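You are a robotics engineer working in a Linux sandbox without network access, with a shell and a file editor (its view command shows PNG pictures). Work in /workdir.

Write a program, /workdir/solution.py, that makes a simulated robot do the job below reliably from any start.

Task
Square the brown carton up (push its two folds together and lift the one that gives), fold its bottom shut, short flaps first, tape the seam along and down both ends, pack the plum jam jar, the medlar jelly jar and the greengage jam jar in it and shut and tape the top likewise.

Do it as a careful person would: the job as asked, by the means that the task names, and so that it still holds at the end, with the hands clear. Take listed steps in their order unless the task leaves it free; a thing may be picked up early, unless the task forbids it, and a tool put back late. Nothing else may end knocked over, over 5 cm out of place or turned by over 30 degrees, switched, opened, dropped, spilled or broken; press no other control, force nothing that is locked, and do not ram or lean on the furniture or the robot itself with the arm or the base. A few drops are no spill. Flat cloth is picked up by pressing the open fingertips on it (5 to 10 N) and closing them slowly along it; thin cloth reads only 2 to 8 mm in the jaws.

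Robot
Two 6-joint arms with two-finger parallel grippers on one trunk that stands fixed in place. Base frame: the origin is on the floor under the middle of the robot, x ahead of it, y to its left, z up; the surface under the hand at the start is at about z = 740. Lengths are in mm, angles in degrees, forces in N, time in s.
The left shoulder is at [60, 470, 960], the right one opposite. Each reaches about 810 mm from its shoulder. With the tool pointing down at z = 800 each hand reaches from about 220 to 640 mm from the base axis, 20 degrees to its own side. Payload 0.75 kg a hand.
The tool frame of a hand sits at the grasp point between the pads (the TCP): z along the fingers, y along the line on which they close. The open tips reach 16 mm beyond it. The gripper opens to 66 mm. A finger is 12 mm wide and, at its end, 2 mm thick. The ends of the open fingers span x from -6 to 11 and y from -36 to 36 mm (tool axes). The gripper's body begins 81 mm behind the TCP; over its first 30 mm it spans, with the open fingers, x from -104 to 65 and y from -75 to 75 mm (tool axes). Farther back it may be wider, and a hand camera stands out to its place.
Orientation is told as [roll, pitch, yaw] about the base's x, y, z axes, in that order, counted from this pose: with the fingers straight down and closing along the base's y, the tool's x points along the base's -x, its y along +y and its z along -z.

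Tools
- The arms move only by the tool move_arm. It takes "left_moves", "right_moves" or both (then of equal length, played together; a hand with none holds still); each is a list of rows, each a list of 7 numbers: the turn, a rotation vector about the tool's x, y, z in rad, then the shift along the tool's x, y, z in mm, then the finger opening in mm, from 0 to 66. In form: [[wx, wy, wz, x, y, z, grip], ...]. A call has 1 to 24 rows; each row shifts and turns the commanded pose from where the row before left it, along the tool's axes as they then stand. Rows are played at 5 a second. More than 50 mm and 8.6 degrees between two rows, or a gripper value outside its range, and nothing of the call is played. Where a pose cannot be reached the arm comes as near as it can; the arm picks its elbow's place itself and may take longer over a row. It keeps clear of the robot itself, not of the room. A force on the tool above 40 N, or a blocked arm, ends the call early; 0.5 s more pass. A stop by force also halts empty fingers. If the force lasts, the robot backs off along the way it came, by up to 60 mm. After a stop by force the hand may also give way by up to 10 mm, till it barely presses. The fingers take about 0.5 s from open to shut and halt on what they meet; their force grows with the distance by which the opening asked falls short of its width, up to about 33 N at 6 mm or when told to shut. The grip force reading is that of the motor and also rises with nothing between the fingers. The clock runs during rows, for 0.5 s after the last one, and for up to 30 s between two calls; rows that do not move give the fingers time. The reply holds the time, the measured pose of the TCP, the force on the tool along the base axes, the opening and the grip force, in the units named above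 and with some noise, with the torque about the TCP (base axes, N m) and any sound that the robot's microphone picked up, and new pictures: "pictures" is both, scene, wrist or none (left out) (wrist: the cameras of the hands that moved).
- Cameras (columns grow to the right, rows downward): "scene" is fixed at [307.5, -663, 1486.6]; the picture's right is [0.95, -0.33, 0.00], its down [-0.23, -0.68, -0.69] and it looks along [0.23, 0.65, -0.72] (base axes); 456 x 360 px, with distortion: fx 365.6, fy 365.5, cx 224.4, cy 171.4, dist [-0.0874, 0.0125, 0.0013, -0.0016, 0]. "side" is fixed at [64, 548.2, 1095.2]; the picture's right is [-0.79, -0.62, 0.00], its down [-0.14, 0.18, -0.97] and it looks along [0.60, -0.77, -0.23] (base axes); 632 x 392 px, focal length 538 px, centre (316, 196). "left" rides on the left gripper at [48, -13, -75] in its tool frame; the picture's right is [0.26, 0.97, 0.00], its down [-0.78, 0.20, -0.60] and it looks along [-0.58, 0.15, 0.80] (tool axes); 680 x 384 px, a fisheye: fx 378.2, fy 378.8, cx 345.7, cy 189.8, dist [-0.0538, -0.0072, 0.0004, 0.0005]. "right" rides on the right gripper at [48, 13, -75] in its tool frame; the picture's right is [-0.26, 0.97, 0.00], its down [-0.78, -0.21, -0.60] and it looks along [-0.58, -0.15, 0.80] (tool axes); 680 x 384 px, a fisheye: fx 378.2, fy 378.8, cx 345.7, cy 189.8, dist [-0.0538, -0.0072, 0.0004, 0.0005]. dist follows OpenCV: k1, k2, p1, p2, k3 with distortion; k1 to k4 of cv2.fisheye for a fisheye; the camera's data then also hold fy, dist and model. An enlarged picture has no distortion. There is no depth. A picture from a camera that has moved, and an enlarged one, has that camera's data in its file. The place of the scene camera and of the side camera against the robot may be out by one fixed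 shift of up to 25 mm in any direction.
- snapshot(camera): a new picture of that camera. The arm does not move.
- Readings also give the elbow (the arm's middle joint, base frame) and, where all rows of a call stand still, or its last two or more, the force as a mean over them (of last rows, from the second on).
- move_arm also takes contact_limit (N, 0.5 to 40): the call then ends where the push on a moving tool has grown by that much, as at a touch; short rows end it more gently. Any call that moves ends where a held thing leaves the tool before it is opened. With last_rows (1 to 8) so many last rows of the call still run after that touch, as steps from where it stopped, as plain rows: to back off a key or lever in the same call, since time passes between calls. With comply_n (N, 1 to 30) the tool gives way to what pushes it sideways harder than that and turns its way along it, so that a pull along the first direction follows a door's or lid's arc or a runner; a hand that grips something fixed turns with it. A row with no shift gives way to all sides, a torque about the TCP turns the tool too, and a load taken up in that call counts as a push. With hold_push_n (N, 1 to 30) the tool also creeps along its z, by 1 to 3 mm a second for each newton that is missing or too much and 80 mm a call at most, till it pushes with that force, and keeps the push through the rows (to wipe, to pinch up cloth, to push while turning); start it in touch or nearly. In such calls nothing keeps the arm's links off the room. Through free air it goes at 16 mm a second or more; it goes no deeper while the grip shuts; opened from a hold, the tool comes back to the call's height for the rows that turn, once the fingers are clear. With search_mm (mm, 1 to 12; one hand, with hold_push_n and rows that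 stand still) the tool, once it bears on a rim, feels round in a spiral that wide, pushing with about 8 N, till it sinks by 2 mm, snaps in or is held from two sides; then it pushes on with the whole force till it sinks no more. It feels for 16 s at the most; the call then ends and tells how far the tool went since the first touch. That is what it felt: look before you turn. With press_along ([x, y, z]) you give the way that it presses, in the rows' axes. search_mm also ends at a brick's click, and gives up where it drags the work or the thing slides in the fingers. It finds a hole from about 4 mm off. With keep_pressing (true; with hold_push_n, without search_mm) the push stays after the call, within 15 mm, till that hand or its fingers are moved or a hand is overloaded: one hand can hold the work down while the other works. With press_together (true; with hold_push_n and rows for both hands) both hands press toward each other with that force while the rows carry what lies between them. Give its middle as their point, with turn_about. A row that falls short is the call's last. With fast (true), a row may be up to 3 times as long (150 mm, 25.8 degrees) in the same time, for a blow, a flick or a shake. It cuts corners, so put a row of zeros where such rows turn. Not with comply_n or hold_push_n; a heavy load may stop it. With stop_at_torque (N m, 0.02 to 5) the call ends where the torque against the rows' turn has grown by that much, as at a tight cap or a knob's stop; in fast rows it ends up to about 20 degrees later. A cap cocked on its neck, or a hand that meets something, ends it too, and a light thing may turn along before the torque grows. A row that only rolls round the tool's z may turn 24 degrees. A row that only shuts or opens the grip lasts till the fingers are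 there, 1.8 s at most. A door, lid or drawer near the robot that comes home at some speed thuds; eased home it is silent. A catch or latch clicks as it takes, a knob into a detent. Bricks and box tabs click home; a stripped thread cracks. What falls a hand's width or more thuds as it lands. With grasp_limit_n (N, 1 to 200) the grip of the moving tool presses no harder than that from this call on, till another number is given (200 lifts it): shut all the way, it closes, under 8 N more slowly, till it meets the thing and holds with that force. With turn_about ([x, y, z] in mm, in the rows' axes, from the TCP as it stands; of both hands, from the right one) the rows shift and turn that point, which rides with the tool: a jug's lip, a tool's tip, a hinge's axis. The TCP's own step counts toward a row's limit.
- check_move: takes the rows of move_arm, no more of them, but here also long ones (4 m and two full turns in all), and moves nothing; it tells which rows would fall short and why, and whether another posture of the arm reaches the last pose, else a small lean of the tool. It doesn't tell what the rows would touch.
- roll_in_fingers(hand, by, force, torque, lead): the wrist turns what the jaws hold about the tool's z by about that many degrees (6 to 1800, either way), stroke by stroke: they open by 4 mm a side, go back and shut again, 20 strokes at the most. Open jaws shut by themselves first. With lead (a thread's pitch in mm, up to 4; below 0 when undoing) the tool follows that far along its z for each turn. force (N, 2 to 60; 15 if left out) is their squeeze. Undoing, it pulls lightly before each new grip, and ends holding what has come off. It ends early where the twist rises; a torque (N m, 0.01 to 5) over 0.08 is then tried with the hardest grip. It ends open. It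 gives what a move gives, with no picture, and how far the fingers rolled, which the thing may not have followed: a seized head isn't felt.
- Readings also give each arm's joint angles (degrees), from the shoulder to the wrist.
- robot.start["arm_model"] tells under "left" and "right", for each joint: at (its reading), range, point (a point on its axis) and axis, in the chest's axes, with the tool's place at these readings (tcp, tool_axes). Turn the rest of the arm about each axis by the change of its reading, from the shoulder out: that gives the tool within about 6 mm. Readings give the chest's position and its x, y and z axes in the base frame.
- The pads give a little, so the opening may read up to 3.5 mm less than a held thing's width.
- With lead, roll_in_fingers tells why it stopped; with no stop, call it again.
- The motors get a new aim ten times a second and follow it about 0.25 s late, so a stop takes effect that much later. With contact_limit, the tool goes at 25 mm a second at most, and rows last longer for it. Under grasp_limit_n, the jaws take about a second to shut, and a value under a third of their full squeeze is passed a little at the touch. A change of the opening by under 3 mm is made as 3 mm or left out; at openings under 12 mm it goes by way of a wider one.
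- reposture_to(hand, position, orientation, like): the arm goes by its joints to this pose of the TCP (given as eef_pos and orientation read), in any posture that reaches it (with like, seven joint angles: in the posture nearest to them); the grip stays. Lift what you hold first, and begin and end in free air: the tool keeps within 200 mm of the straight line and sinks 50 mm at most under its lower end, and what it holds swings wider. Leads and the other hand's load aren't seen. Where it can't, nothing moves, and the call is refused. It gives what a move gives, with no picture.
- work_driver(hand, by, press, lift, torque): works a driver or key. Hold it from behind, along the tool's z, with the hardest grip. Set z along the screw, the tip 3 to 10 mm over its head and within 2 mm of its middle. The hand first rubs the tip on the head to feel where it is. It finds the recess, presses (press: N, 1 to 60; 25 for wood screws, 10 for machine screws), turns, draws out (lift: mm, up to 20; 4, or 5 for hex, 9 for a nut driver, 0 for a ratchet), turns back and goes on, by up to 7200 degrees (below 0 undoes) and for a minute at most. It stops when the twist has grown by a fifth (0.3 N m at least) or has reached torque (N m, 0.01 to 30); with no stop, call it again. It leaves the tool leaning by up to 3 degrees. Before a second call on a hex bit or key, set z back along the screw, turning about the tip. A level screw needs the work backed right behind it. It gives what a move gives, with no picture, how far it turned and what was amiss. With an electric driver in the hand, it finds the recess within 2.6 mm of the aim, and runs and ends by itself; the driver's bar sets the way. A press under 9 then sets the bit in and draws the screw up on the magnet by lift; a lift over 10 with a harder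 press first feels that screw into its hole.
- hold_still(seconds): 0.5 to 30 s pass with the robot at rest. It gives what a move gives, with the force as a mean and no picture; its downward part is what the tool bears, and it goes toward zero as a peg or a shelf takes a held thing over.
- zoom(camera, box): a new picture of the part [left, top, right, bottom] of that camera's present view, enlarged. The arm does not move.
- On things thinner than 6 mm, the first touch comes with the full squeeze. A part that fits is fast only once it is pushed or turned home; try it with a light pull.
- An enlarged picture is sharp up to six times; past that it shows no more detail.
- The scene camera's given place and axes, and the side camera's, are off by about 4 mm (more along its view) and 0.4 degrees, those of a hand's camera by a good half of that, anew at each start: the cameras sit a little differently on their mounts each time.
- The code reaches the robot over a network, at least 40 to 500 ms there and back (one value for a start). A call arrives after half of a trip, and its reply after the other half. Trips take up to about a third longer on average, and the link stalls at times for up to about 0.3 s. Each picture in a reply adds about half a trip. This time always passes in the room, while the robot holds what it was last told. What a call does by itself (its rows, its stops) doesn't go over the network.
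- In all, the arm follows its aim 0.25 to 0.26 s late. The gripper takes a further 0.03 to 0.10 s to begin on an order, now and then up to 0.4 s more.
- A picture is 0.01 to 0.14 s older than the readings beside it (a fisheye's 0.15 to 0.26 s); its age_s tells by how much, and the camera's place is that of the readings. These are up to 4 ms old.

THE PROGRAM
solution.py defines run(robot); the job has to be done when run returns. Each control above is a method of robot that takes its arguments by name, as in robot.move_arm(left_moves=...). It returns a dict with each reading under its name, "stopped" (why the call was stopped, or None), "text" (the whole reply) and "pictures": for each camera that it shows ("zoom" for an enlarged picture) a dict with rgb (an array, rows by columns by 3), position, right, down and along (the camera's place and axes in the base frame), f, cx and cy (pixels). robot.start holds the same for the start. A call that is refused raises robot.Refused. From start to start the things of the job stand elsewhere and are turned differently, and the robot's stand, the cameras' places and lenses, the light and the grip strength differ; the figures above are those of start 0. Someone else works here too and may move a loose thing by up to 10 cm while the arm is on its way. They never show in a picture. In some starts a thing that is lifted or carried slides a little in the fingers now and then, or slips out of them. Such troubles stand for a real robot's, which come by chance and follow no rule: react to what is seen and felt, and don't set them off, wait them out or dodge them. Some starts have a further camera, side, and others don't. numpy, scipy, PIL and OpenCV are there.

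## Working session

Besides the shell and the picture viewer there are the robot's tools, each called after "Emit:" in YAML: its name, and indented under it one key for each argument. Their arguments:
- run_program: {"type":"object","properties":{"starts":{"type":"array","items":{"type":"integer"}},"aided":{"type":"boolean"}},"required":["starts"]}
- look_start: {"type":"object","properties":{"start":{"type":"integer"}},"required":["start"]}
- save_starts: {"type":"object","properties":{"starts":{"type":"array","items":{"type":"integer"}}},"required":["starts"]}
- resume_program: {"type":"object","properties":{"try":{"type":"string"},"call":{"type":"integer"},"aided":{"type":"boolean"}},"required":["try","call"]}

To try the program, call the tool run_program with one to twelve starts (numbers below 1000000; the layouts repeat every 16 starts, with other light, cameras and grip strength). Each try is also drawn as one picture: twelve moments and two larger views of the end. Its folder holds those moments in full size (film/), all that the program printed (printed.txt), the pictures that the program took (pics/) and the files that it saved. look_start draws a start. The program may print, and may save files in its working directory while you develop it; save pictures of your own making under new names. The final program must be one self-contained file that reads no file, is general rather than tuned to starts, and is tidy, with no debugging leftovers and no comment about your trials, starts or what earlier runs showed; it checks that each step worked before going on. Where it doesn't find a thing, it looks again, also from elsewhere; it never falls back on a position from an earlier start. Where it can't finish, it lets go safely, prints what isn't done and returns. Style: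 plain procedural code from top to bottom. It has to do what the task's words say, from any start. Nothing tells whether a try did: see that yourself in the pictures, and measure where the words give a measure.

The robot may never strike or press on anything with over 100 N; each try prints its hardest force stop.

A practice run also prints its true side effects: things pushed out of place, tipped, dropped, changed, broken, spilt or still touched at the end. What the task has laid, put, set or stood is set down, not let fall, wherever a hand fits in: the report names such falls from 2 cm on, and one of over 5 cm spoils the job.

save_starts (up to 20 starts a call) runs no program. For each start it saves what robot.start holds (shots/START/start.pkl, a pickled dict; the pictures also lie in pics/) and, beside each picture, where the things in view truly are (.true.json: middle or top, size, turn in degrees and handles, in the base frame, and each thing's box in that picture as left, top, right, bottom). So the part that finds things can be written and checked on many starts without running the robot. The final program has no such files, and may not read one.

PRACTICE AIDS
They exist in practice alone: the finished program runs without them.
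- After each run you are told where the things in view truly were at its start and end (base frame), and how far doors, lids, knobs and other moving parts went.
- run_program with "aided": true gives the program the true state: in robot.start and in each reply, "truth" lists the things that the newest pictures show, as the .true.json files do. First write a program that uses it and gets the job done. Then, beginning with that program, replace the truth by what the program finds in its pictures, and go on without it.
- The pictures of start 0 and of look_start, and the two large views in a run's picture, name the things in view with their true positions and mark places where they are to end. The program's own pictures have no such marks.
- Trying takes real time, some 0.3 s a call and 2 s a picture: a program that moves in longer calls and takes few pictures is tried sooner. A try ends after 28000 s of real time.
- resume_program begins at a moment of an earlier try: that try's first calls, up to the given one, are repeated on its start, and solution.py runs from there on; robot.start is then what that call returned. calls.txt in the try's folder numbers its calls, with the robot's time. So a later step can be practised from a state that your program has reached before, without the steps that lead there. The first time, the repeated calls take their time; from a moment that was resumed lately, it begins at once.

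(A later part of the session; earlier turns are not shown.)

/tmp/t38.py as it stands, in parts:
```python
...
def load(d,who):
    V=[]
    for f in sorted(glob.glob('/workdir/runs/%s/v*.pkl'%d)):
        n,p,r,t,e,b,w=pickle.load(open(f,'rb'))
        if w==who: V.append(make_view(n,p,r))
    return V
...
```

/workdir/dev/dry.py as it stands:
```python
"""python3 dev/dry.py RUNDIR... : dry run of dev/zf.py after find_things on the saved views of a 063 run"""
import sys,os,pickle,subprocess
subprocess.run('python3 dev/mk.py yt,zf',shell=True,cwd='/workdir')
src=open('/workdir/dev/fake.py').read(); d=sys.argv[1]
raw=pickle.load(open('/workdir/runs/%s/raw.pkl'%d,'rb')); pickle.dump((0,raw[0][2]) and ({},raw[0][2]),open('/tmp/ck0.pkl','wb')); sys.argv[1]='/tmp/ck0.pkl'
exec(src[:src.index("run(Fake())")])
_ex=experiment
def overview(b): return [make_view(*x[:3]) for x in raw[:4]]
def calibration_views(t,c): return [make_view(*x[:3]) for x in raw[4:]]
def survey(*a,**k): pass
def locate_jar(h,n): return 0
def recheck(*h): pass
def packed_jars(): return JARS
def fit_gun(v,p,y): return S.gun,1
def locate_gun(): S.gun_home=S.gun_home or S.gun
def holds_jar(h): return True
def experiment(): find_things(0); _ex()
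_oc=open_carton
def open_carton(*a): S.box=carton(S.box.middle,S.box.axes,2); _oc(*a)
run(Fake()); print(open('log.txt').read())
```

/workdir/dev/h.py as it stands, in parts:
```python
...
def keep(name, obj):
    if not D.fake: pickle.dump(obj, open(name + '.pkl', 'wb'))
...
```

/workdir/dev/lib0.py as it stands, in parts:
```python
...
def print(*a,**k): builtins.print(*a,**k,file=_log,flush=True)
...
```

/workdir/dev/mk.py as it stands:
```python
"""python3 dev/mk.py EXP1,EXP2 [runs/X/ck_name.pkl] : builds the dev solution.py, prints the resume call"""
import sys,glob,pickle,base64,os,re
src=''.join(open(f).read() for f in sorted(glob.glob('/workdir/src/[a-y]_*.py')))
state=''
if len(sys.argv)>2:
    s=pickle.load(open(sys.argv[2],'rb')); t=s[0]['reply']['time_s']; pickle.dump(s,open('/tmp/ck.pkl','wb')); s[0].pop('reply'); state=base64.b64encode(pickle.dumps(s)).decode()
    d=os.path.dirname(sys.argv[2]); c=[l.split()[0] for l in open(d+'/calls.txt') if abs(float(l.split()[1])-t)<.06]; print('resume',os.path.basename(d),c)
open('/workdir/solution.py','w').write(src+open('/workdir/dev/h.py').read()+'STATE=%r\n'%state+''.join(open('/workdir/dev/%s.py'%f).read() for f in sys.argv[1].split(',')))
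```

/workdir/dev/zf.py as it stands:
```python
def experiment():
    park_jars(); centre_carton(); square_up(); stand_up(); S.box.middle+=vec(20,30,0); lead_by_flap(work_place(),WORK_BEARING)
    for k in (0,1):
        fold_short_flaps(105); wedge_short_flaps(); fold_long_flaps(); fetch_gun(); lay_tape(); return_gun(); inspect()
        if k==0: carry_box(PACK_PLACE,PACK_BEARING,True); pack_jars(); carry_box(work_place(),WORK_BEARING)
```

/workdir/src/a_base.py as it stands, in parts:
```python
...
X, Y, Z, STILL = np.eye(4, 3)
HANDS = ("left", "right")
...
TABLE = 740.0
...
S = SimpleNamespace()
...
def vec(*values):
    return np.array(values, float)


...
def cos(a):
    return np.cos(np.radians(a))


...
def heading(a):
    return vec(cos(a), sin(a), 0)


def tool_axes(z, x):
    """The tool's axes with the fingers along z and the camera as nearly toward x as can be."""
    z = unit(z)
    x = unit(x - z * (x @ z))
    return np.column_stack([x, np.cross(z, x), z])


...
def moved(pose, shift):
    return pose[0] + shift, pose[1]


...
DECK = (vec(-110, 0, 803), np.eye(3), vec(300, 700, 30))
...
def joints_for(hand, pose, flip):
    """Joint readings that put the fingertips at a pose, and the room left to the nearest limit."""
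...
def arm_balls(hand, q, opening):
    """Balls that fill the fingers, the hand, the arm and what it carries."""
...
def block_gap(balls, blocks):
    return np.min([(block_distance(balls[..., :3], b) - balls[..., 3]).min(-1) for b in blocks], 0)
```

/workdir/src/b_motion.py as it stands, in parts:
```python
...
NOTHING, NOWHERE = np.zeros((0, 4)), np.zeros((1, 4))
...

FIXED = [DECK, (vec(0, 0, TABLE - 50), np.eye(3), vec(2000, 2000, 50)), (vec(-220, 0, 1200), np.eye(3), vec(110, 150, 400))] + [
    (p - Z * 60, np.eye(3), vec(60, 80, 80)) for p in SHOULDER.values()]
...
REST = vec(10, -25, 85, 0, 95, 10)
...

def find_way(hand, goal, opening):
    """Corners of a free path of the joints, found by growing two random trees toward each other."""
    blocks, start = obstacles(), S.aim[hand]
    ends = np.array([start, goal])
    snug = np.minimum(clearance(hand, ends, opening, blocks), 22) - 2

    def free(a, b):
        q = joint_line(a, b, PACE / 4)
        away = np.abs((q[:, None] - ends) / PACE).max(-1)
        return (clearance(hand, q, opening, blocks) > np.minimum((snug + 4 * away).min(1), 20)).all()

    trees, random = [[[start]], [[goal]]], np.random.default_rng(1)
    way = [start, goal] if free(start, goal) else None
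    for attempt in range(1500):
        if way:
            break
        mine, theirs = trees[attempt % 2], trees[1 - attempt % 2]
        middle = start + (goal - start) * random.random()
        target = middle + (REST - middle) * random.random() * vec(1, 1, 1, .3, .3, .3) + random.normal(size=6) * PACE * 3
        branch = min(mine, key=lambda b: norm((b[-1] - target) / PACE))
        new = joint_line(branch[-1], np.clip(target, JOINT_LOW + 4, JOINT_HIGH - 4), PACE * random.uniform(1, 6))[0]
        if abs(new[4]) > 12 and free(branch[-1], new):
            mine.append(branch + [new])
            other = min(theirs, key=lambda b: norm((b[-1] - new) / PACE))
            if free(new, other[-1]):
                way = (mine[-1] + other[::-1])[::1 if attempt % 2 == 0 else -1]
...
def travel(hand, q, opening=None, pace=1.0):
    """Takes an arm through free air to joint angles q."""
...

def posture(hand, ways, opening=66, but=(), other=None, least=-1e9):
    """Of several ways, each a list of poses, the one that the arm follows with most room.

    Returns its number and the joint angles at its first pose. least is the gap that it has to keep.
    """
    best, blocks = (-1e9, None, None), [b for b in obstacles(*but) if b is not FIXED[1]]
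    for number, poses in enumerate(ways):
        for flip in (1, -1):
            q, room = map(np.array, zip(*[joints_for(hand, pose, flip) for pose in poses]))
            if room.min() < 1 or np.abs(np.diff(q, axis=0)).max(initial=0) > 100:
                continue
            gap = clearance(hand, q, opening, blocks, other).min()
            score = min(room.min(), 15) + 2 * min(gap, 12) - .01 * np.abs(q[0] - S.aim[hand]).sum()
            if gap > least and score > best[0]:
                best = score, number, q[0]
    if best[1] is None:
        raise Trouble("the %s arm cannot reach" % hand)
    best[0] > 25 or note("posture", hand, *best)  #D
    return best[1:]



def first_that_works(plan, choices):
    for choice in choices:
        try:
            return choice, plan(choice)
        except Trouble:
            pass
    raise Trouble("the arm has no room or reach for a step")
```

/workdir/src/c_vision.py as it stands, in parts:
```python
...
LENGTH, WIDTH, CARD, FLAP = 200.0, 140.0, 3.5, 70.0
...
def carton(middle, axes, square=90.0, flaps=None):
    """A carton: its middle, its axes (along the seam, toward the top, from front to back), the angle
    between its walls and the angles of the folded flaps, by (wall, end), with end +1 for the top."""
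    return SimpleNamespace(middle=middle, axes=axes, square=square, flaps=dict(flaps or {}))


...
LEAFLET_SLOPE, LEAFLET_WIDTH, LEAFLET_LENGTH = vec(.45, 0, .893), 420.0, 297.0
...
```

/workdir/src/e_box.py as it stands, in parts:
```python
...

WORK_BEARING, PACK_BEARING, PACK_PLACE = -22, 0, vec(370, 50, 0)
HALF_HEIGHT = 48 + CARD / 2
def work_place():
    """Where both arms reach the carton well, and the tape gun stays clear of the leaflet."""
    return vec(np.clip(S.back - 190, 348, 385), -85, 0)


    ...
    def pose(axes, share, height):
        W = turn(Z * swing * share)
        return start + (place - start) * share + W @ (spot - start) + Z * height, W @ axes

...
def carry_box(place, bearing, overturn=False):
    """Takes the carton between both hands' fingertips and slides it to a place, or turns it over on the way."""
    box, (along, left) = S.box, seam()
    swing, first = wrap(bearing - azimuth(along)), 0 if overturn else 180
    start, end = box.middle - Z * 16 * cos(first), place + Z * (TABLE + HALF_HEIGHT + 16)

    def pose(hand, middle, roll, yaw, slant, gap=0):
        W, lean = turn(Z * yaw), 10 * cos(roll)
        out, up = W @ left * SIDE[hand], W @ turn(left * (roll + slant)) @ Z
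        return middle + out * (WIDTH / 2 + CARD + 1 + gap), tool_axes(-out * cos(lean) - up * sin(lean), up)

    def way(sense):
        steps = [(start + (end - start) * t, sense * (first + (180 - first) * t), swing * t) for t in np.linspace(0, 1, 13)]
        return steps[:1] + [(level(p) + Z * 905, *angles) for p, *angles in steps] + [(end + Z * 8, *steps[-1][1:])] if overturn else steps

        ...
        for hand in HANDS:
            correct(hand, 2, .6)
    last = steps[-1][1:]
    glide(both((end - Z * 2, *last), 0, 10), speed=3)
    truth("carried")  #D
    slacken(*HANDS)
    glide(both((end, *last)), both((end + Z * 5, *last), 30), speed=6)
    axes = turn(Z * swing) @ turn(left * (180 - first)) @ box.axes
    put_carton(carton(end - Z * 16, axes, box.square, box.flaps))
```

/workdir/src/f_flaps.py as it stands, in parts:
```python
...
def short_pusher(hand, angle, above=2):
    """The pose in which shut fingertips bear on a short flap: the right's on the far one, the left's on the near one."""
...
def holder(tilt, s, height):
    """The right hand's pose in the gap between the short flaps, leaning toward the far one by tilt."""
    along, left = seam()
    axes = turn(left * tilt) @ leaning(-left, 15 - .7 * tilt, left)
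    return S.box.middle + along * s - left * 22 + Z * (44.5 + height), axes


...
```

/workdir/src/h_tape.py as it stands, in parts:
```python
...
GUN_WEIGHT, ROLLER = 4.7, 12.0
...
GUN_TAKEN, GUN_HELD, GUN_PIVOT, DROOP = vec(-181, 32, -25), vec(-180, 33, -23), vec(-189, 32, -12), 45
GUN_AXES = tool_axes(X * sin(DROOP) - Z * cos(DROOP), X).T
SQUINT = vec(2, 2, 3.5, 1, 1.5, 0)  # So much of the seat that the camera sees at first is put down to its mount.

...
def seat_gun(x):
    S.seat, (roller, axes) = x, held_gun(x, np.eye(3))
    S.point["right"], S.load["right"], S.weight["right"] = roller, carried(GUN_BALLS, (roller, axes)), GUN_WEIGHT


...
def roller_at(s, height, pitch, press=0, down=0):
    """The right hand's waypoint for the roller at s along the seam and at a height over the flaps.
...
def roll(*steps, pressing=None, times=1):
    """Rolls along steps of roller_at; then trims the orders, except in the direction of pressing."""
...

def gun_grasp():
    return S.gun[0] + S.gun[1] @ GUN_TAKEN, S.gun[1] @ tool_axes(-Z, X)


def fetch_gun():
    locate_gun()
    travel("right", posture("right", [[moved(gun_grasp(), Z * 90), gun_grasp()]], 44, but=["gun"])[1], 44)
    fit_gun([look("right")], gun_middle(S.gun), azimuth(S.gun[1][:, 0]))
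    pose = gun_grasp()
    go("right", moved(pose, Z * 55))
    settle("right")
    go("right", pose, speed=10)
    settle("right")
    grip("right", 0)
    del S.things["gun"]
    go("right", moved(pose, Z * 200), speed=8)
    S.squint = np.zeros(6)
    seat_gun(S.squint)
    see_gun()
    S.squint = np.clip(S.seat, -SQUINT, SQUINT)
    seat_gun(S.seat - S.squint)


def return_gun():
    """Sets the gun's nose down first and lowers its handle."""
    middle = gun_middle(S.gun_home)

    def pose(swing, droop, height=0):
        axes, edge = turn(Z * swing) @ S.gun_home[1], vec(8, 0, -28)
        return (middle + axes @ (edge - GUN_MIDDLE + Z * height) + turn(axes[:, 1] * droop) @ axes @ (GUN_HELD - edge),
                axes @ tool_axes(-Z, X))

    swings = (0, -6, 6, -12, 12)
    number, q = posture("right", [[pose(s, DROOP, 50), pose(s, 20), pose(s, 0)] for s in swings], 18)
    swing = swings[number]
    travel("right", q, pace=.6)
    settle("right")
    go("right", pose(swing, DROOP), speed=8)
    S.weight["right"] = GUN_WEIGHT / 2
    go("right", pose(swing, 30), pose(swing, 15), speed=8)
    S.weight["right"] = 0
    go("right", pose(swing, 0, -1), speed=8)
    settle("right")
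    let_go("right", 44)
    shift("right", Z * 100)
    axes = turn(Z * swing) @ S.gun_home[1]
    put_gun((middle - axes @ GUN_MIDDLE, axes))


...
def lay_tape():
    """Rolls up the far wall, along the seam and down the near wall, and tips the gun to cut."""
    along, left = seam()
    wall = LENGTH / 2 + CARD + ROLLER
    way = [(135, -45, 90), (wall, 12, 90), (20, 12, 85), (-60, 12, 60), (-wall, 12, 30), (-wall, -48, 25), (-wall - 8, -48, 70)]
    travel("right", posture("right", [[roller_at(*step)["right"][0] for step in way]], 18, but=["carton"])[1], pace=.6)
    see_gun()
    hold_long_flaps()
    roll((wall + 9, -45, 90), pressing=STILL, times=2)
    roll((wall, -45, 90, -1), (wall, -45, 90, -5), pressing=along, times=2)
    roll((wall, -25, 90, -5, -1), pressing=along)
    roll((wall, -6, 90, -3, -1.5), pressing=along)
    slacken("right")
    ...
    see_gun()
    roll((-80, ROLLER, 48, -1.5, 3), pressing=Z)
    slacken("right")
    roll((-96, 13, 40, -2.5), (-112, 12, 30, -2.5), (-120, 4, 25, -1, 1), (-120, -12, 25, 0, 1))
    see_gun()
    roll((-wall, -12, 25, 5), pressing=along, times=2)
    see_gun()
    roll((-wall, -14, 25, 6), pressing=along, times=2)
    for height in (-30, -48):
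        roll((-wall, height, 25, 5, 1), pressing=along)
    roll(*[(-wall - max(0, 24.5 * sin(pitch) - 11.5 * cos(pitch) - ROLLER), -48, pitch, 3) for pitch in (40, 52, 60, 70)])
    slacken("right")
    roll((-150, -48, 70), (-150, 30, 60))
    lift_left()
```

```bash
cd /workdir && cat dev/fake.py dev/lib.py; ls runs | tail -20; nproc; for i in $(seq 0 15); do python3 - <<EOF
import json,glob
T={}
for f in glob.glob('shots/$i/pics/*.true.json'):
    d=json.load(open(f))
    for t in (d if isinstance(d,list) else d.get('things',d.get('truth',[]))): T[t['name']]=t
l=[t for n,t in T.items() if 'leaflet' in n or 'instr' in n]
print($i,[(t['name'],t.get('centre'),t.get('yaw')) for t in l])
EOF
done
```

```text
"""dry run of the dev solution.py from the checkpoint last built in: kinematics only"""
import sys,os,pickle
src=open('/workdir/solution.py').read(); os.makedirs('/tmp/fk',exist_ok=True); os.chdir('/tmp/fk')
exec(compile(src,'solution.py','exec')); D.fake=True
r0=pickle.load(open(sys.argv[1] if len(sys.argv)>1 else '/tmp/ck.pkl','rb')); r0=r0[0]['reply'] if 'reply' in r0[0] else r0[1]
class Fake:
    Refused=KeyboardInterrupt
    def __init__(s): s.n=0; s.first=True; s.start=r0
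    def reply(s):
        r=dict(r0,text='',stopped=None,pictures={})
        for h in HANDS:
            p,R=links(h,S.aim[h])[:2]; r[h+'_eef_pos']=p; r[h+'_orientation']=Rotation.from_matrix(R@TOOL_DOWN).as_euler('xyz',degrees=True); r[h+'_joint angles']=np.insert(S.aim[h],2,0); r[h+'_gripper_width']=S.opening[h]
        return r
    def move_arm(s,**k): return s.reply()
    snapshot=zoom=hold_still=move_arm
    def reposture_to(s,hand,like,**k): S.aim[hand]=np.delete(like,2); return s.reply()
_play=play
def play(track,**o):
    w={}
    for st in track:
        q={h:st[h][:2] if h in st else (S.aim[h],S.opening[h]) for h in HANDS}; B={h:arm_balls(h,*q[h]) for h in HANDS}; g={'arms':ball_gap(*B.values())-6}
        for h in st:
            b=B[h][18:40]; g[h[0]+' fixed']=block_gap(b,FIXED)-6
            for n,bl in S.things.items(): g[h[0]+' '+n]=block_gap(b,bl)-2
        for k,v in g.items(): w[k]=min(w.get(k,0),round(float(v)))
    w={k:v for k,v in w.items() if v<0}
    if w:
        f=sys._getframe(1)
        while f.f_code.co_name in('glide','shift','grip','settle','travel','go','force_through'): f=f.f_back
        note('HIT',w,src.split('\n')[f.f_lineno-1].strip()[:60])
    return _play(track,**o)
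def look(name): return None
def fit_carton(views,box,*a,**k): return box,1
if 'fake_hooks' in globals(): fake_hooks()
run(Fake()); print(open('log.txt').read())
import glob,pickle,sys
exec(''.join(open(f).read() for f in sorted(glob.glob('/workdir/src/[a-y]_*.py'))))
def note(*a): pass
from PIL import Image
np.set_printoptions(precision=1,suppress=True,linewidth=150)
S.errors={h:np.zeros((3,6)) for h in HANDS}; S.load={h:np.zeros((0,4)) for h in HANDS}; S.things={}
def refresh(v):
    "recompute the colour measures of an old view"
    import inspect
    pic=dict(rgb=v.rgb,position=v.position,right=v.axes[:,0],down=v.axes[:,1],along=v.axes[:,2],f=1,cx=0,cy=0)
    rep=pickle.load(open('/workdir/shots/0/start.pkl','rb')); w=make_view('scene',pic,rep); v.tones=w.tones; v.light=w.light; return v
049_start4
050_start4
051_start4
052_start4
053_start4
054_start4
055_start4
056_start4
057_start4
058_start4
059_start4
060_start4
061_start4
062_start4
063_start0
063_start13
063_start14
063_start6
064_start4
064_start6
2
0 []
1 []
2 [('leaflet', [753.0, -96.0, 873.0], -97.0)]
3 []
4 []
5 []
6 [('leaflet', [610.0, -202.0, 873.0], -86.0)]
7 []
8 [('leaflet', [729.0, -209.0, 873.0], -93.0)]
9 []
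10 []
11 []
12 []
13 [('leaflet', [746.0, -266.0, 873.0], -80.0)]
14 []
15 []
```

```bash
cd /workdir && cat > /tmp/scan1.py <<'EOF'
exec(open('/workdir/dev/lib.py').read())
import itertools
S.aim={h:REST.copy() for h in HANDS}; S.opening={h:66 for h in HANDS}; S.weight={h:0 for h in HANDS}; S.point={h:STILL for h in HANDS}; S.push={h:STILL for h in HANDS}
def best(hand,poses,opening,blocks):
    out=(-99,-99)
    for flip in (1,-1):
        q,room=map(np.array,zip(*[joints_for(hand,p,flip) for p in poses]))
        if np.abs(np.diff(q,axis=0)).max(initial=0)>100: continue
        if room.min()>out[0]: out=(room.min(),[block_gap(arm_balls(hand,q,opening),[b]).min() for b in blocks])
    return out
def leaf(back):
    axes=tool_axes(LEAFLET_SLOPE,X); return (vec(back,-202,TABLE)+axes@vec(20,0,LEAFLET_LENGTH/2),axes,vec(20,LEAFLET_WIDTH/2+8,LEAFLET_LENGTH/2))
def test(x,y,b,z,back):
    global WORK_BEARING
    WORK_BEARING=b
    up=1 if z<800 else -1
    a=heading(b); S.box=carton(vec(x,y,z),np.column_stack([a,Z*up,np.cross(a,Z*up)]))
    S.load['right']=NOTHING
    r={}
    for h in HANDS:
        r['short'+h[0]]=best(h,[moved(short_pusher(h,0,30),Z*20),short_pusher(h,0),short_pusher(h,105)],0,[DECK,leaf(back)])
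    r['holder']=best('right',[holder(26,-5,100),holder(26,-5,-12),holder(0,0,-12)],30,[DECK,leaf(back)])
    seat_gun(np.zeros(6)); wall=LENGTH/2+CARD+ROLLER
    way=[(135,-45,90),(wall,12,90),(20,12,85),(-60,12,60),(-wall,12,30),(-wall,-48,25),(-wall-8,-48,70),(-150,-48,70)]
    r['tape']=best('right',[roller_at(*s)['right'][0] for s in way],18,[DECK,leaf(back)])
    return r
if __name__=='__main__':
  for z in (859,790):
    print('z',z)
    for x,y,b in [(348,-85,-22),(355,-85,-22),(365,-85,-22),(375,-85,-22),(385,-85,-22),(365,-110,-22),(375,-110,-22),(348,-85,-35),(355,-85,-35),(365,-85,-35),(348,-60,-35),(340,-60,-45),(350,-60,-45)]:
        r=test(x,y,b,z,514); print(x,y,b,{k:(round(v[0]),np.round(v[1]).tolist()) for k,v in r.items()})
EOF
python3 /tmp/scan1.py
```

```text
z 859
348 -85 -22 {'shortl': (38, [85.0, 259.0]), 'shortr': (21, [191.0, 82.0]), 'holder': (16, [141.0, 156.0]), 'tape': (36, [17.0, 26.0])}
355 -85 -22 {'shortl': (37, [86.0, 252.0]), 'shortr': (17, [185.0, 76.0]), 'holder': (17, [147.0, 150.0]), 'tape': (36, [22.0, 20.0])}
365 -85 -22 {'shortl': (37, [88.0, 243.0]), 'shortr': (8, [173.0, 67.0]), 'holder': (18, [156.0, 141.0]), 'tape': (35, [29.0, 11.0])}
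375 -85 -22 {'shortl': (36, [90.0, 234.0]), 'shortr': (-5, [160.0, 60.0]), 'holder': (17, [164.0, 132.0]), 'tape': (34, [37.0, 2.0])}
385 -85 -22 {'shortl': (36, [94.0, 226.0]), 'shortr': (-13, [159.0, 56.0]), 'holder': (15, [172.0, 123.0]), 'tape': (33, [46.0, -7.0])}
365 -110 -22 {'shortl': (32, [88.0, 243.0]), 'shortr': (18, [187.0, 67.0]), 'holder': (21, [156.0, 141.0]), 'tape': (34, [29.0, 11.0])}
375 -110 -22 {'shortl': (32, [90.0, 234.0]), 'shortr': (10, [176.0, 58.0]), 'holder': (19, [164.0, 132.0]), 'tape': (33, [37.0, 2.0])}
348 -85 -35 {'shortl': (33, [88.0, 250.0]), 'shortr': (23, [205.0, 109.0]), 'holder': (-2, [137.0, 168.0]), 'tape': (28, [25.0, 47.0])}
355 -85 -35 {'shortl': (33, [90.0, 244.0]), 'shortr': (23, [211.0, 103.0]), 'holder': (-1, [143.0, 162.0]), 'tape': (28, [31.0, 40.0])}
365 -85 -35 {'shortl': (33, [94.0, 235.0]), 'shortr': (23, [213.0, 94.0]), 'holder': (0, [151.0, 153.0]), 'tape': (28, [39.0, 32.0])}
348 -60 -35 {'shortl': (31, [88.0, 250.0]), 'shortr': (20, [205.0, 109.0]), 'holder': (-5, [137.0, 168.0]), 'tape': (22, [25.0, 47.0])}
340 -60 -45 {'shortl': (22, [92.0, 250.0]), 'shortr': (23, [190.0, 142.0]), 'holder': (-99, -99), 'tape': (-18, [30.0, 75.0])}
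350 -60 -45 {'shortl': (22, [96.0, 241.0]), 'shortr': (23, [199.0, 133.0]), 'holder': (-99, -99), 'tape': (-16, [38.0, 66.0])}
z 790
348 -85 -22 {'shortl': (31, [17.0, 228.0]), 'shortr': (27, [190.0, 51.0]), 'holder': (18, [104.0, 125.0]), 'tape': (27, [-7.0, -5.0])}
355 -85 -22 {'shortl': (31, [19.0, 222.0]), 'shortr': (25, [186.0, 45.0]), 'holder': (19, [109.0, 119.0]), 'tape': (27, [-7.0, -11.0])}
365 -85 -22 {'shortl': (30, [23.0, 213.0]), 'shortr': (22, [179.0, 36.0]), 'holder': (20, [116.0, 110.0]), 'tape': (26, [-4.0, -20.0])}
375 -85 -22 {'shortl': (30, [29.0, 203.0]), 'shortr': (19, [171.0, 27.0]), 'holder': (21, [124.0, 101.0]), 'tape': (24, [1.0, -29.0])}
385 -85 -22 {'shortl': (29, [36.0, 194.0]), 'shortr': (11, [160.0, 18.0]), 'holder': (22, [132.0, 92.0]), 'tape': (23, [7.0, -38.0])}
365 -110 -22 {'shortl': (26, [23.0, 213.0]), 'shortr': (25, [187.0, 36.0]), 'holder': (24, [116.0, 110.0]), 'tape': (24, [-4.0, -20.0])}
375 -110 -22 {'shortl': (26, [29.0, 203.0]), 'shortr': (23, [181.0, 27.0]), 'holder': (25, [124.0, 101.0]), 'tape': (23, [1.0, -29.0])}
348 -85 -35 {'shortl': (27, [25.0, 220.0]), 'shortr': (28, [174.0, 78.0]), 'holder': (-2, [91.0, 137.0]), 'tape': (21, [-3.0, 16.0])}
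355 -85 -35 {'shortl': (26, [29.0, 213.0]), 'shortr': (28, [180.0, 72.0]), 'holder': (-1, [95.0, 131.0]), 'tape': (21, [0.0, 9.0])}
365 -85 -35 {'shortl': (26, [36.0, 204.0]), 'shortr': (28, [189.0, 63.0]), 'holder': (0, [102.0, 122.0]), 'tape': (22, [7.0, 0.0])}
348 -60 -35 {'shortl': (24, [25.0, 220.0]), 'shortr': (25, [174.0, 78.0]), 'holder': (-5, [91.0, 137.0]), 'tape': (16, [-3.0, 16.0])}
340 -60 -45 {'shortl': (15, [33.0, 219.0]), 'shortr': (25, [145.0, 111.0]), 'holder': (-99, -99), 'tape': (-14, [4.0, 44.0])}
350 -60 -45 {'shortl': (14, [40.0, 210.0]), 'shortr': (25, [153.0, 102.0]), 'holder': (-99, -99), 'tape': (-12, [9.0, 35.0])}
```

```bash
cd /workdir && python3 - <<'EOF'
import re
def sub(f,a,b):
    s=open(f).read(); assert a in s,(f,a); open(f,'w').write(s.replace(a,b))
sub('src/e_box.py',"= -22, 0, vec(370","= -25, 0, vec(370")
sub('src/e_box.py',"vec(np.clip(S.back - 190, 348, 385), -85, 0)","vec(np.clip(S.back - 160, 342, 372), -100, 0)")
sub('src/h_tape.py',"way = [(135, -45, 90), (wall, 12, 90)","way = [(135, 0, 90), (wall, -45, 90), (wall, 12, 90)")
sub('src/h_tape.py',"(-wall, -48, 25), (-wall - 8","(-wall, -48, 32), (-wall - 8")
sub('src/h_tape.py',"""    for height in (-30, -48):
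        roll((-wall, height, 25, 5, 1), pressing=along)
""","""    roll((-wall, -30, 26, 5, 1), pressing=along)
    roll((-wall, -48, 32, 4, 1), pressing=along)
""")
EOF
for s in 0 6 13 14; do echo == $s; python3 dev/dry.py 063_start$s 2>&1 | grep -E "HIT|posture|Trouble|Error|REACH|line " | grep -v "'. carton': -[0-9]*} " | cut -c1-150 | sort | uniq -c | sort -rn | head -24; done
```

```text
== 0
      6 HIT r carton:-5 force_through(*[goal("right", pusher(min(angle, 90), 1.5)) |
      6 HIT l carton:-9 r carton:-7 force_through(*map(both, np.linspace(0, most, 11)), both(mos
      2 HIT r carton:-4 force_through(both(94))
      2 HIT r carton:-21 glide(both(step, 0, 10), speed=10, spin=4)
      2 HIT l carton:-27 glide(both(step, 0, 10), speed=10, spin=4)
      2 HIT l carton:-1 r carton:-4 force_through(*map(both, np.linspace(0, most, 11)), both(mos
      1 posture left 20 0 (46 42 63 40 48 121)
      1 posture left 20 0 (46 39 55 35 58 128)
      1 HIT r carton:-39 glide(both(step, 0, 10), speed=10, spin=4)
      1 HIT r carton:-39 glide(both((end, *last)), both((end + Z * 5, *last), 30), sp
      1 HIT r carton:-30 glide(both((end - Z * 2, *last), 0, 10), speed=3)
      1 HIT r carton:-25 glide(both(step, 0, 10), speed=10, spin=4)
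      1 HIT r carton:-2 glide(both(step, 0, 10), speed=10, spin=4)
      1 HIT r carton:-18 glide(both(step, 0, 10), speed=10, spin=4)
      1 HIT r carton:-17 glide(both(step, 0, 10), speed=10, spin=4)
      1 HIT r carton:-11 glide(both(step, 0, 10), speed=10, spin=4)
      1 HIT l carton:-9 glide(both(step, 0, 10), speed=10, spin=4)
      1 HIT l carton:-38 r fixed:-2 glide(both((end, *last)), both((end + Z * 5, *last), 30), sp
      1 HIT l carton:-37 glide(both(step, 0, 10), speed=10, spin=4)
      1 HIT l carton:-30 glide(both(step, 0, 10), speed=10, spin=4)
      1 HIT l carton:-25 glide(both(step, 0, 10), speed=10, spin=4)
      1 HIT l carton:-24 glide(both(step, 0, 10), speed=10, spin=4)
      1 HIT l carton:-24 glide(both((end - Z * 2, *last), 0, 10), speed=3)
== 6
      6 HIT r carton:-5 force_through(*[goal("right", pusher(min(angle, 90), 1.5)) |
      6 HIT l carton:-9 r carton:-7 force_through(*map(both, np.linspace(0, most, 11)), both(mos
      2 HIT r fixed:-3 glide(*[roller_at(*step) for step in steps], speed=4, spin=2
      2 HIT r fixed:-2 glide(*[roller_at(*step) for step in steps], speed=4, spin=2
      2 HIT r fixed:-15 glide(*[roller_at(*step) for step in steps], speed=4, spin=2
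      2 HIT r fixed:-13 glide(*[roller_at(*step) for step in steps], speed=4, spin=2
      2 HIT r carton:-4 force_through(both(94))
      2 HIT r carton:-26 glide(both(step, 0, 10), speed=10, spin=4)
      2 HIT r carton:-17 glide(both(step, 0, 10), speed=10, spin=4)
      2 HIT l carton:-27 glide(both(step, 0, 10), speed=10, spin=4)
      2 HIT l carton:-1 r carton:-4 force_through(*map(both, np.linspace(0, most, 11)), both(mos
      1 posture right 4.1 0 (-6.9 16.8 89 2.4 72 171)
      1 posture right 4 0 (-6.9 16.8 89 2.4 72 171)
      1 posture right 24 0 (-8.1 15 112 2.4 51 170)
      1 posture right 16.4 1 (31 34 149 -34 -85 -166)
      1 posture right 10.1 0 (25 13.9 88 40 45 -60)
      1 posture left 20 0 (50 37 72 35 44 122)
      1 posture left 20 0 (50 34 65 30 53 130)
      1 HIT r fixed:-7 glide(both(steps[0], 6))
      1 HIT r fixed:-12 travel(hand, joints_for(hand, both(steps[0], 30)[hand][0], f
      1 HIT r fixed:-1 glide(both(steps[0], 0, 1), both(steps[0], 0, 10), speed=3)
      1 HIT r carton:-9 glide(both(step, 0, 10), speed=10, spin=4)
      1 HIT r carton:-39 glide(both(step, 0, 10), speed=10, spin=4)
      1 HIT r carton:-38 glide(both((end, *last)), both((end + Z * 5, *last), 30), sp
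== 13
      3 HIT r carton:-5 force_through(*[goal("right", pusher(min(angle, 90), 1.5)) |
      3 HIT l carton:-9 r carton:-7 force_through(*map(both, np.linspace(0, most, 11)), both(mos
      1 Trouble: the right arm cannot reach
      1 HIT r carton:-4 force_through(both(94))
      1 HIT l carton:-1 r carton:-4 force_through(*map(both, np.linspace(0, most, 11)), both(mos
      1   File "solution.py", line 478, in posture
      1   File "solution.py", line 1920, in experiment
      1   File "solution.py", line 1891, in run
      1   File "solution.py", line 1718, in fetch_gun
      1   File "/workdir/dev/dry.py", line 17, in experiment
== 14
      6 HIT r carton:-5 force_through(*[goal("right", pusher(min(angle, 90), 1.5)) |
      6 HIT l carton:-9 r carton:-7 force_through(*map(both, np.linspace(0, most, 11)), both(mos
      2 HIT r carton:-4 force_through(both(94))
      2 HIT r carton:-21 glide(both(step, 0, 10), speed=10, spin=4)
      2 HIT l carton:-27 glide(both(step, 0, 10), speed=10, spin=4)
      2 HIT l carton:-1 r carton:-4 force_through(*map(both, np.linspace(0, most, 11)), both(mos
      1 posture left 20 0 (46 41 64 40 50 121)
      1 posture left 20 0 (46 38 56 35 59 128)
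      1 HIT r carton:-39 glide(both(step, 0, 10), speed=10, spin=4)
      1 HIT r carton:-39 glide(both((end, *last)), both((end + Z * 5, *last), 30), sp
      1 HIT r carton:-30 glide(both((end - Z * 2, *last), 0, 10), speed=3)
      1 HIT r carton:-25 glide(both(step, 0, 10), speed=10, spin=4)
      1 HIT r carton:-2 glide(both(step, 0, 10), speed=10, spin=4)
      1 HIT r carton:-18 glide(both(step, 0, 10), speed=10, spin=4)
      1 HIT r carton:-17 glide(both(step, 0, 10), speed=10, spin=4)
      1 HIT r carton:-11 glide(both(step, 0, 10), speed=10, spin=4)
      1 HIT l carton:-9 glide(both(step, 0, 10), speed=10, spin=4)
      1 HIT l carton:-38 r fixed:-2 glide(both((end, *last)), both((end + Z * 5, *last), 30), sp
      1 HIT l carton:-37 glide(both(step, 0, 10), speed=10, spin=4)
      1 HIT l carton:-30 glide(both(step, 0, 10), speed=10, spin=4)
      1 HIT l carton:-25 glide(both(step, 0, 10), speed=10, spin=4)
      1 HIT l carton:-24 glide(both(step, 0, 10), speed=10, spin=4)
      1 HIT l carton:-24 glide(both((end - Z * 2, *last), 0, 10), speed=3)
```

```bash
cd /workdir && python3 -c "
import pickle
s=pickle.load(open('shots/0/start.pkl','rb'))
m=s['arm_model']['right']
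print(m.keys() if isinstance(m,dict) else m)
for j in m['joints']: print(j['at'],j['range'])
"; python3 dev/dry.py 063_start6 2>&1 | grep -E "fixed|posture|leaflet|arms|^\(" | cut -c1-130 | head -70
```

```text
dict_keys(['at', 'range', 'point', 'axis', 'slides', 'tcp', 'tool_axes'])
(124 -45 90) lag (0 0 0)
(116 -45 90 -5) lag (0 0 0)
(116 -25 90 -5 -1) lag (0 0 0)
(116 -6 90 -3 -1.5) lag (0 0 0)
(92 13 90 -2) lag (0 0 0)
(84 12 90 -1.5 4) lag (0 0 0)
(8 12 89 -1.5 4) lag (0 0 0)
posture left 20 0 (50 34 65 30 53 130)
(-40 12 65 -1.5 3) lag (-0 0 0)
(-80 12 48 -1.5 3) lag (-0 0 0)
HIT r fixed:-15 glide(*[roller_at(*step) for step in steps], speed=4, spin=2
(-120 -12 25 0 1) lag (0 0 0)
HIT r fixed:-13 glide(*[roller_at(*step) for step in steps], speed=4, spin=2
(-116 -12 25 5) lag (0 0 0)
HIT r fixed:-2 glide(*[roller_at(*step) for step in steps], speed=4, spin=2
(-116 -14 25 6) lag (0 0 0)
HIT r fixed:-3 glide(*[roller_at(*step) for step in steps], speed=4, spin=2
(-116 -30 26 5 1) lag (0 0 0)
(-116 -48 32 4 1) lag (0 0 0)
(-123 -48 70 3) lag (-0 0 0)
(-150 30 60) lag (-0 0 0)
posture right 4.1 0 (-6.9 16.8 89 2.4 72 171)
posture right 16.4 1 (31 34 149 -34 -85 -166)
HIT r fixed:-12 travel(hand, joints_for(hand, both(steps[0], 30)[hand][0], f
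HIT r fixed:-7 glide(both(steps[0], 6))
HIT r fixed:-1 glide(both(steps[0], 0, 1), both(steps[0], 0, 10), speed=3)
HIT l carton:-38 r fixed:-9 glide(both((end, *last)), both((end + Z * 5, *last), 30), sp
posture right 24 0 (-8.1 15 112 2.4 51 170)
posture right 10.1 0 (25 13.9 88 40 45 -60)
(124 -45 90) lag (0 0 0)
(116 -45 90 -5) lag (0 0 0)
(116 -25 90 -5 -1) lag (0 0 0)
(116 -6 90 -3 -1.5) lag (0 0 0)
(92 13 90 -2) lag (0 0 0)
(84 12 90 -1.5 4) lag (0 0 0)
(8 12 89 -1.5 4) lag (0 0 0)
posture left 20 0 (50 37 72 35 44 122)
(-40 12 65 -1.5 3) lag (-0 0 0)
(-80 12 48 -1.5 3) lag (-0 0 0)
HIT r fixed:-15 glide(*[roller_at(*step) for step in steps], speed=4, spin=2
(-120 -12 25 0 1) lag (0 0 0)
HIT r fixed:-13 glide(*[roller_at(*step) for step in steps], speed=4, spin=2
(-116 -12 25 5) lag (0 0 0)
HIT r fixed:-2 glide(*[roller_at(*step) for step in steps], speed=4, spin=2
(-116 -14 25 6) lag (0 0 0)
HIT r fixed:-3 glide(*[roller_at(*step) for step in steps], speed=4, spin=2
(-116 -30 26 5 1) lag (0 0 0)
(-116 -48 32 4 1) lag (0 0 0)
(-123 -48 70 3) lag (-0 0 0)
(-150 30 60) lag (-0 0 0)
posture right 4 0 (-6.9 16.8 89 2.4 72 171)Traceback (most recent call last):
  File "<string>", line 6, in <module>
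    for j in m['joints']: print(j['at'],j['range'])
             ~^^^^^^^^^^
KeyError: 'joints'
```

```bash
cd /workdir && python3 -c "
import pickle
s=pickle.load(open('shots/0/start.pkl','rb'))
m=s['arm_model']['right']
print(m['range'])
"; ls runs/062_start4 | head -40; ls runs/062_start4/film
```

```text
[[-175.0, 175.0], [-104.0, 70.0], [0.0, 0.0], [2.0, 178.0], [-175.0, 175.0], [-105.0, 126.0], [-175.0, 175.0]]
01_held.png
02_t.png
03_t.png
04_t.png
05_t.png
06_t.png
07_t.png
08_t.png
09_t.png
10_t.png
11_t.png
12_t.png
13_t.png
14_t.png
15_t.png
16_t.png
17_t.png
18_near.png
19_top.png
20_far.png
calls.txt
ck_gunup.pkl
ck_mid.pkl
ck_taped.pkl
far.pkl
film
film.png
log.txt
near.pkl
pics
printed.txt
servo.pkl
solution.py
top.pkl
00_969s.png
01_1020s.png
02_1020s.png
03_1074s.png
04_1074s.png
05_1131s.png
06_1131s.png
07_1193s.png
08_1193s.png
09_1257s.png
10_1257s.png
11_1293s.png
```

View /workdir/start0/pics/000_scene.png

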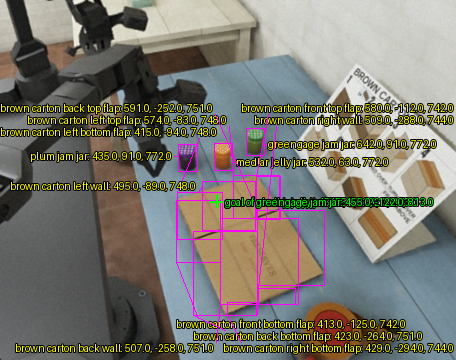

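```bash
cd /workdir && cat > dev/ed.py <<'EOF'
def sub(f,a,b,n=1):
    f='/workdir/'+(f if '/' in f else [x for x in __import__('glob').glob('src/*.py',root_dir='/workdir') if x[4:].startswith(f)][0])
    s=open(f).read(); assert s.count(a)>=1,(f,a); assert n==0 or s.count(a)==n,(f,a,s.count(a)); open(f,'w').write(s.replace(a,b))
EOF
python3 - <<'EOF'
exec(open('/workdir/dev/ed.py').read())
sub('b_',"(vec(-220, 0, 1200), np.eye(3), vec(110, 150, 400))","(vec(-220, 0, 1200), np.eye(3), vec(80, 150, 400))")
sub('b_',"other=None, least=-1e9):","other=None, least=-1e9, spare=1):")
sub('b_',"least is the gap that it has to keep.","least is the gap that it has to keep,\n    spare the degrees to the joints' limits.")
sub('b_',"if room.min() < 1 or","if room.min() < spare or")
sub('b_',"""def find_way(hand, goal, opening):""","def find_way(hand, end, opening):")
sub('b_',"np.array([start, goal])","np.array([start, end])")
sub('b_',"[[[start]], [[goal]]]","[[[start]], [[end]]]")
sub('b_',"[start, goal] if free(start, goal)","[start, end] if free(start, end)")
sub('b_',"(goal - start)","(end - start)")
sub('b_',"best[1:]\n\n\n\n","best[1:]\n\n\n")
sub('e_',"""    start, end = box.middle - Z * 16 * cos(first), place + Z * (TABLE + HALF_HEIGHT + 16)
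""","""    start, landed = box.middle + along * 20 - Z * 16 * cos(first), place + Z * (TABLE + HALF_HEIGHT)
    end = landed + Z * 16 - heading(bearing) * 20 * cos(first)
""")
sub('e_',"Z * 905","Z * 912")
sub('e_',"carton(end - Z * 16, axes","carton(landed, axes")
sub('h_','''def gun_grasp():
    return S.gun[0] + S.gun[1] @ GUN_TAKEN, S.gun[1] @ tool_axes(-Z, X)
''','''def gun_grasp(swing):
    return S.gun[0] + S.gun[1] @ GUN_TAKEN, S.gun[1] @ tool_axes(-Z, heading(swing))
''')
sub('h_','''    travel("right", posture("right", [[moved(gun_grasp(), Z * 90), gun_grasp()]], 44, but=["gun"])[1], 44)
''','''    swing, (_, q) = first_that_works(
        lambda swing: posture("right", [[moved(gun_grasp(swing), Z * 90), gun_grasp(swing)]], 44, but=["gun"], spare=4), GUN_SWINGS)
    travel("right", q, 44)
''')
sub('h_',"pose = gun_grasp()","pose = gun_grasp(swing)")
sub('h_','''    swings = (0, -6, 6, -12, 12)
    number, q = posture("right", [[pose(s, DROOP, 50), pose(s, 20), pose(s, 0)] for s in swings], 18)
    swing = swings[number]
''','''    swing, (_, q) = first_that_works(
        lambda swing: posture("right", [[pose(swing, DROOP, 50), pose(swing, 20), pose(swing, 0)]], 18, spare=4), GUN_SWINGS)
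''')
sub('h_',"SQUINT = vec","GUN_SWINGS = (0, -3, 3, -6, 6, -9, 9, -12, 12)  # Turns that may keep the wrist off its limit.\nSQUINT = vec")
EOF
cat > dev/dr.sh <<'EOF'
for s in ${@:-0 6 13 14}; do echo == $s; python3 dev/dry.py 063_start$s 2>&1 | grep -E "HIT|posture|Trouble|Error|REACH|line " | sed -E 's/. carton:-[0-9]+ //g' | grep -E "^HIT (. |arms)|^[^H]" | cut -c1-130 | sort | uniq -c | sort -rn | head -24; done
EOF
bash dev/dr.sh
```

```text
== 0
      1 posture left 24 2 (21 44 118 -63 -74 -1.4)
      1 posture left 20 0 (46 42 63 40 48 121)
      1 posture left 20 0 (46 39 55 35 58 128)
== 6
      1 posture right 10.1 0 (25 13.9 88 40 45 -60)
      1 posture right 1.4 0 (-6.8 17 89 2.4 72 168)
      1 posture right 1.3 0 (-6.8 17 89 2.4 72 168)
      1 posture left 20 0 (50 37 72 35 44 122)
      1 posture left 20 0 (50 34 65 30 53 130)
      1 HIT r fixed:-2 glide(both((end, *last)), both((end + Z * 5, *last), 30), sp
== 13
      1 posture right 25 0 (-8.6 2.2 110 2.9 66 -170)
      1 posture left 24 2 (21 44 118 -66 -73 -3.8)
      1 posture left 20 0 (47 41 64 37 49 118)
      1 posture left 20 0 (46 39 56 33 58 125)
== 14
      1 posture left 24 2 (21 44 118 -63 -72 -0.91)
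      1 posture left 20 0 (46 41 64 40 50 121)
      1 posture left 20 0 (46 38 56 35 59 128)
```

```bash
cd /workdir && python3 dev/mk.py yt,z3
```

```text
(no output)
```

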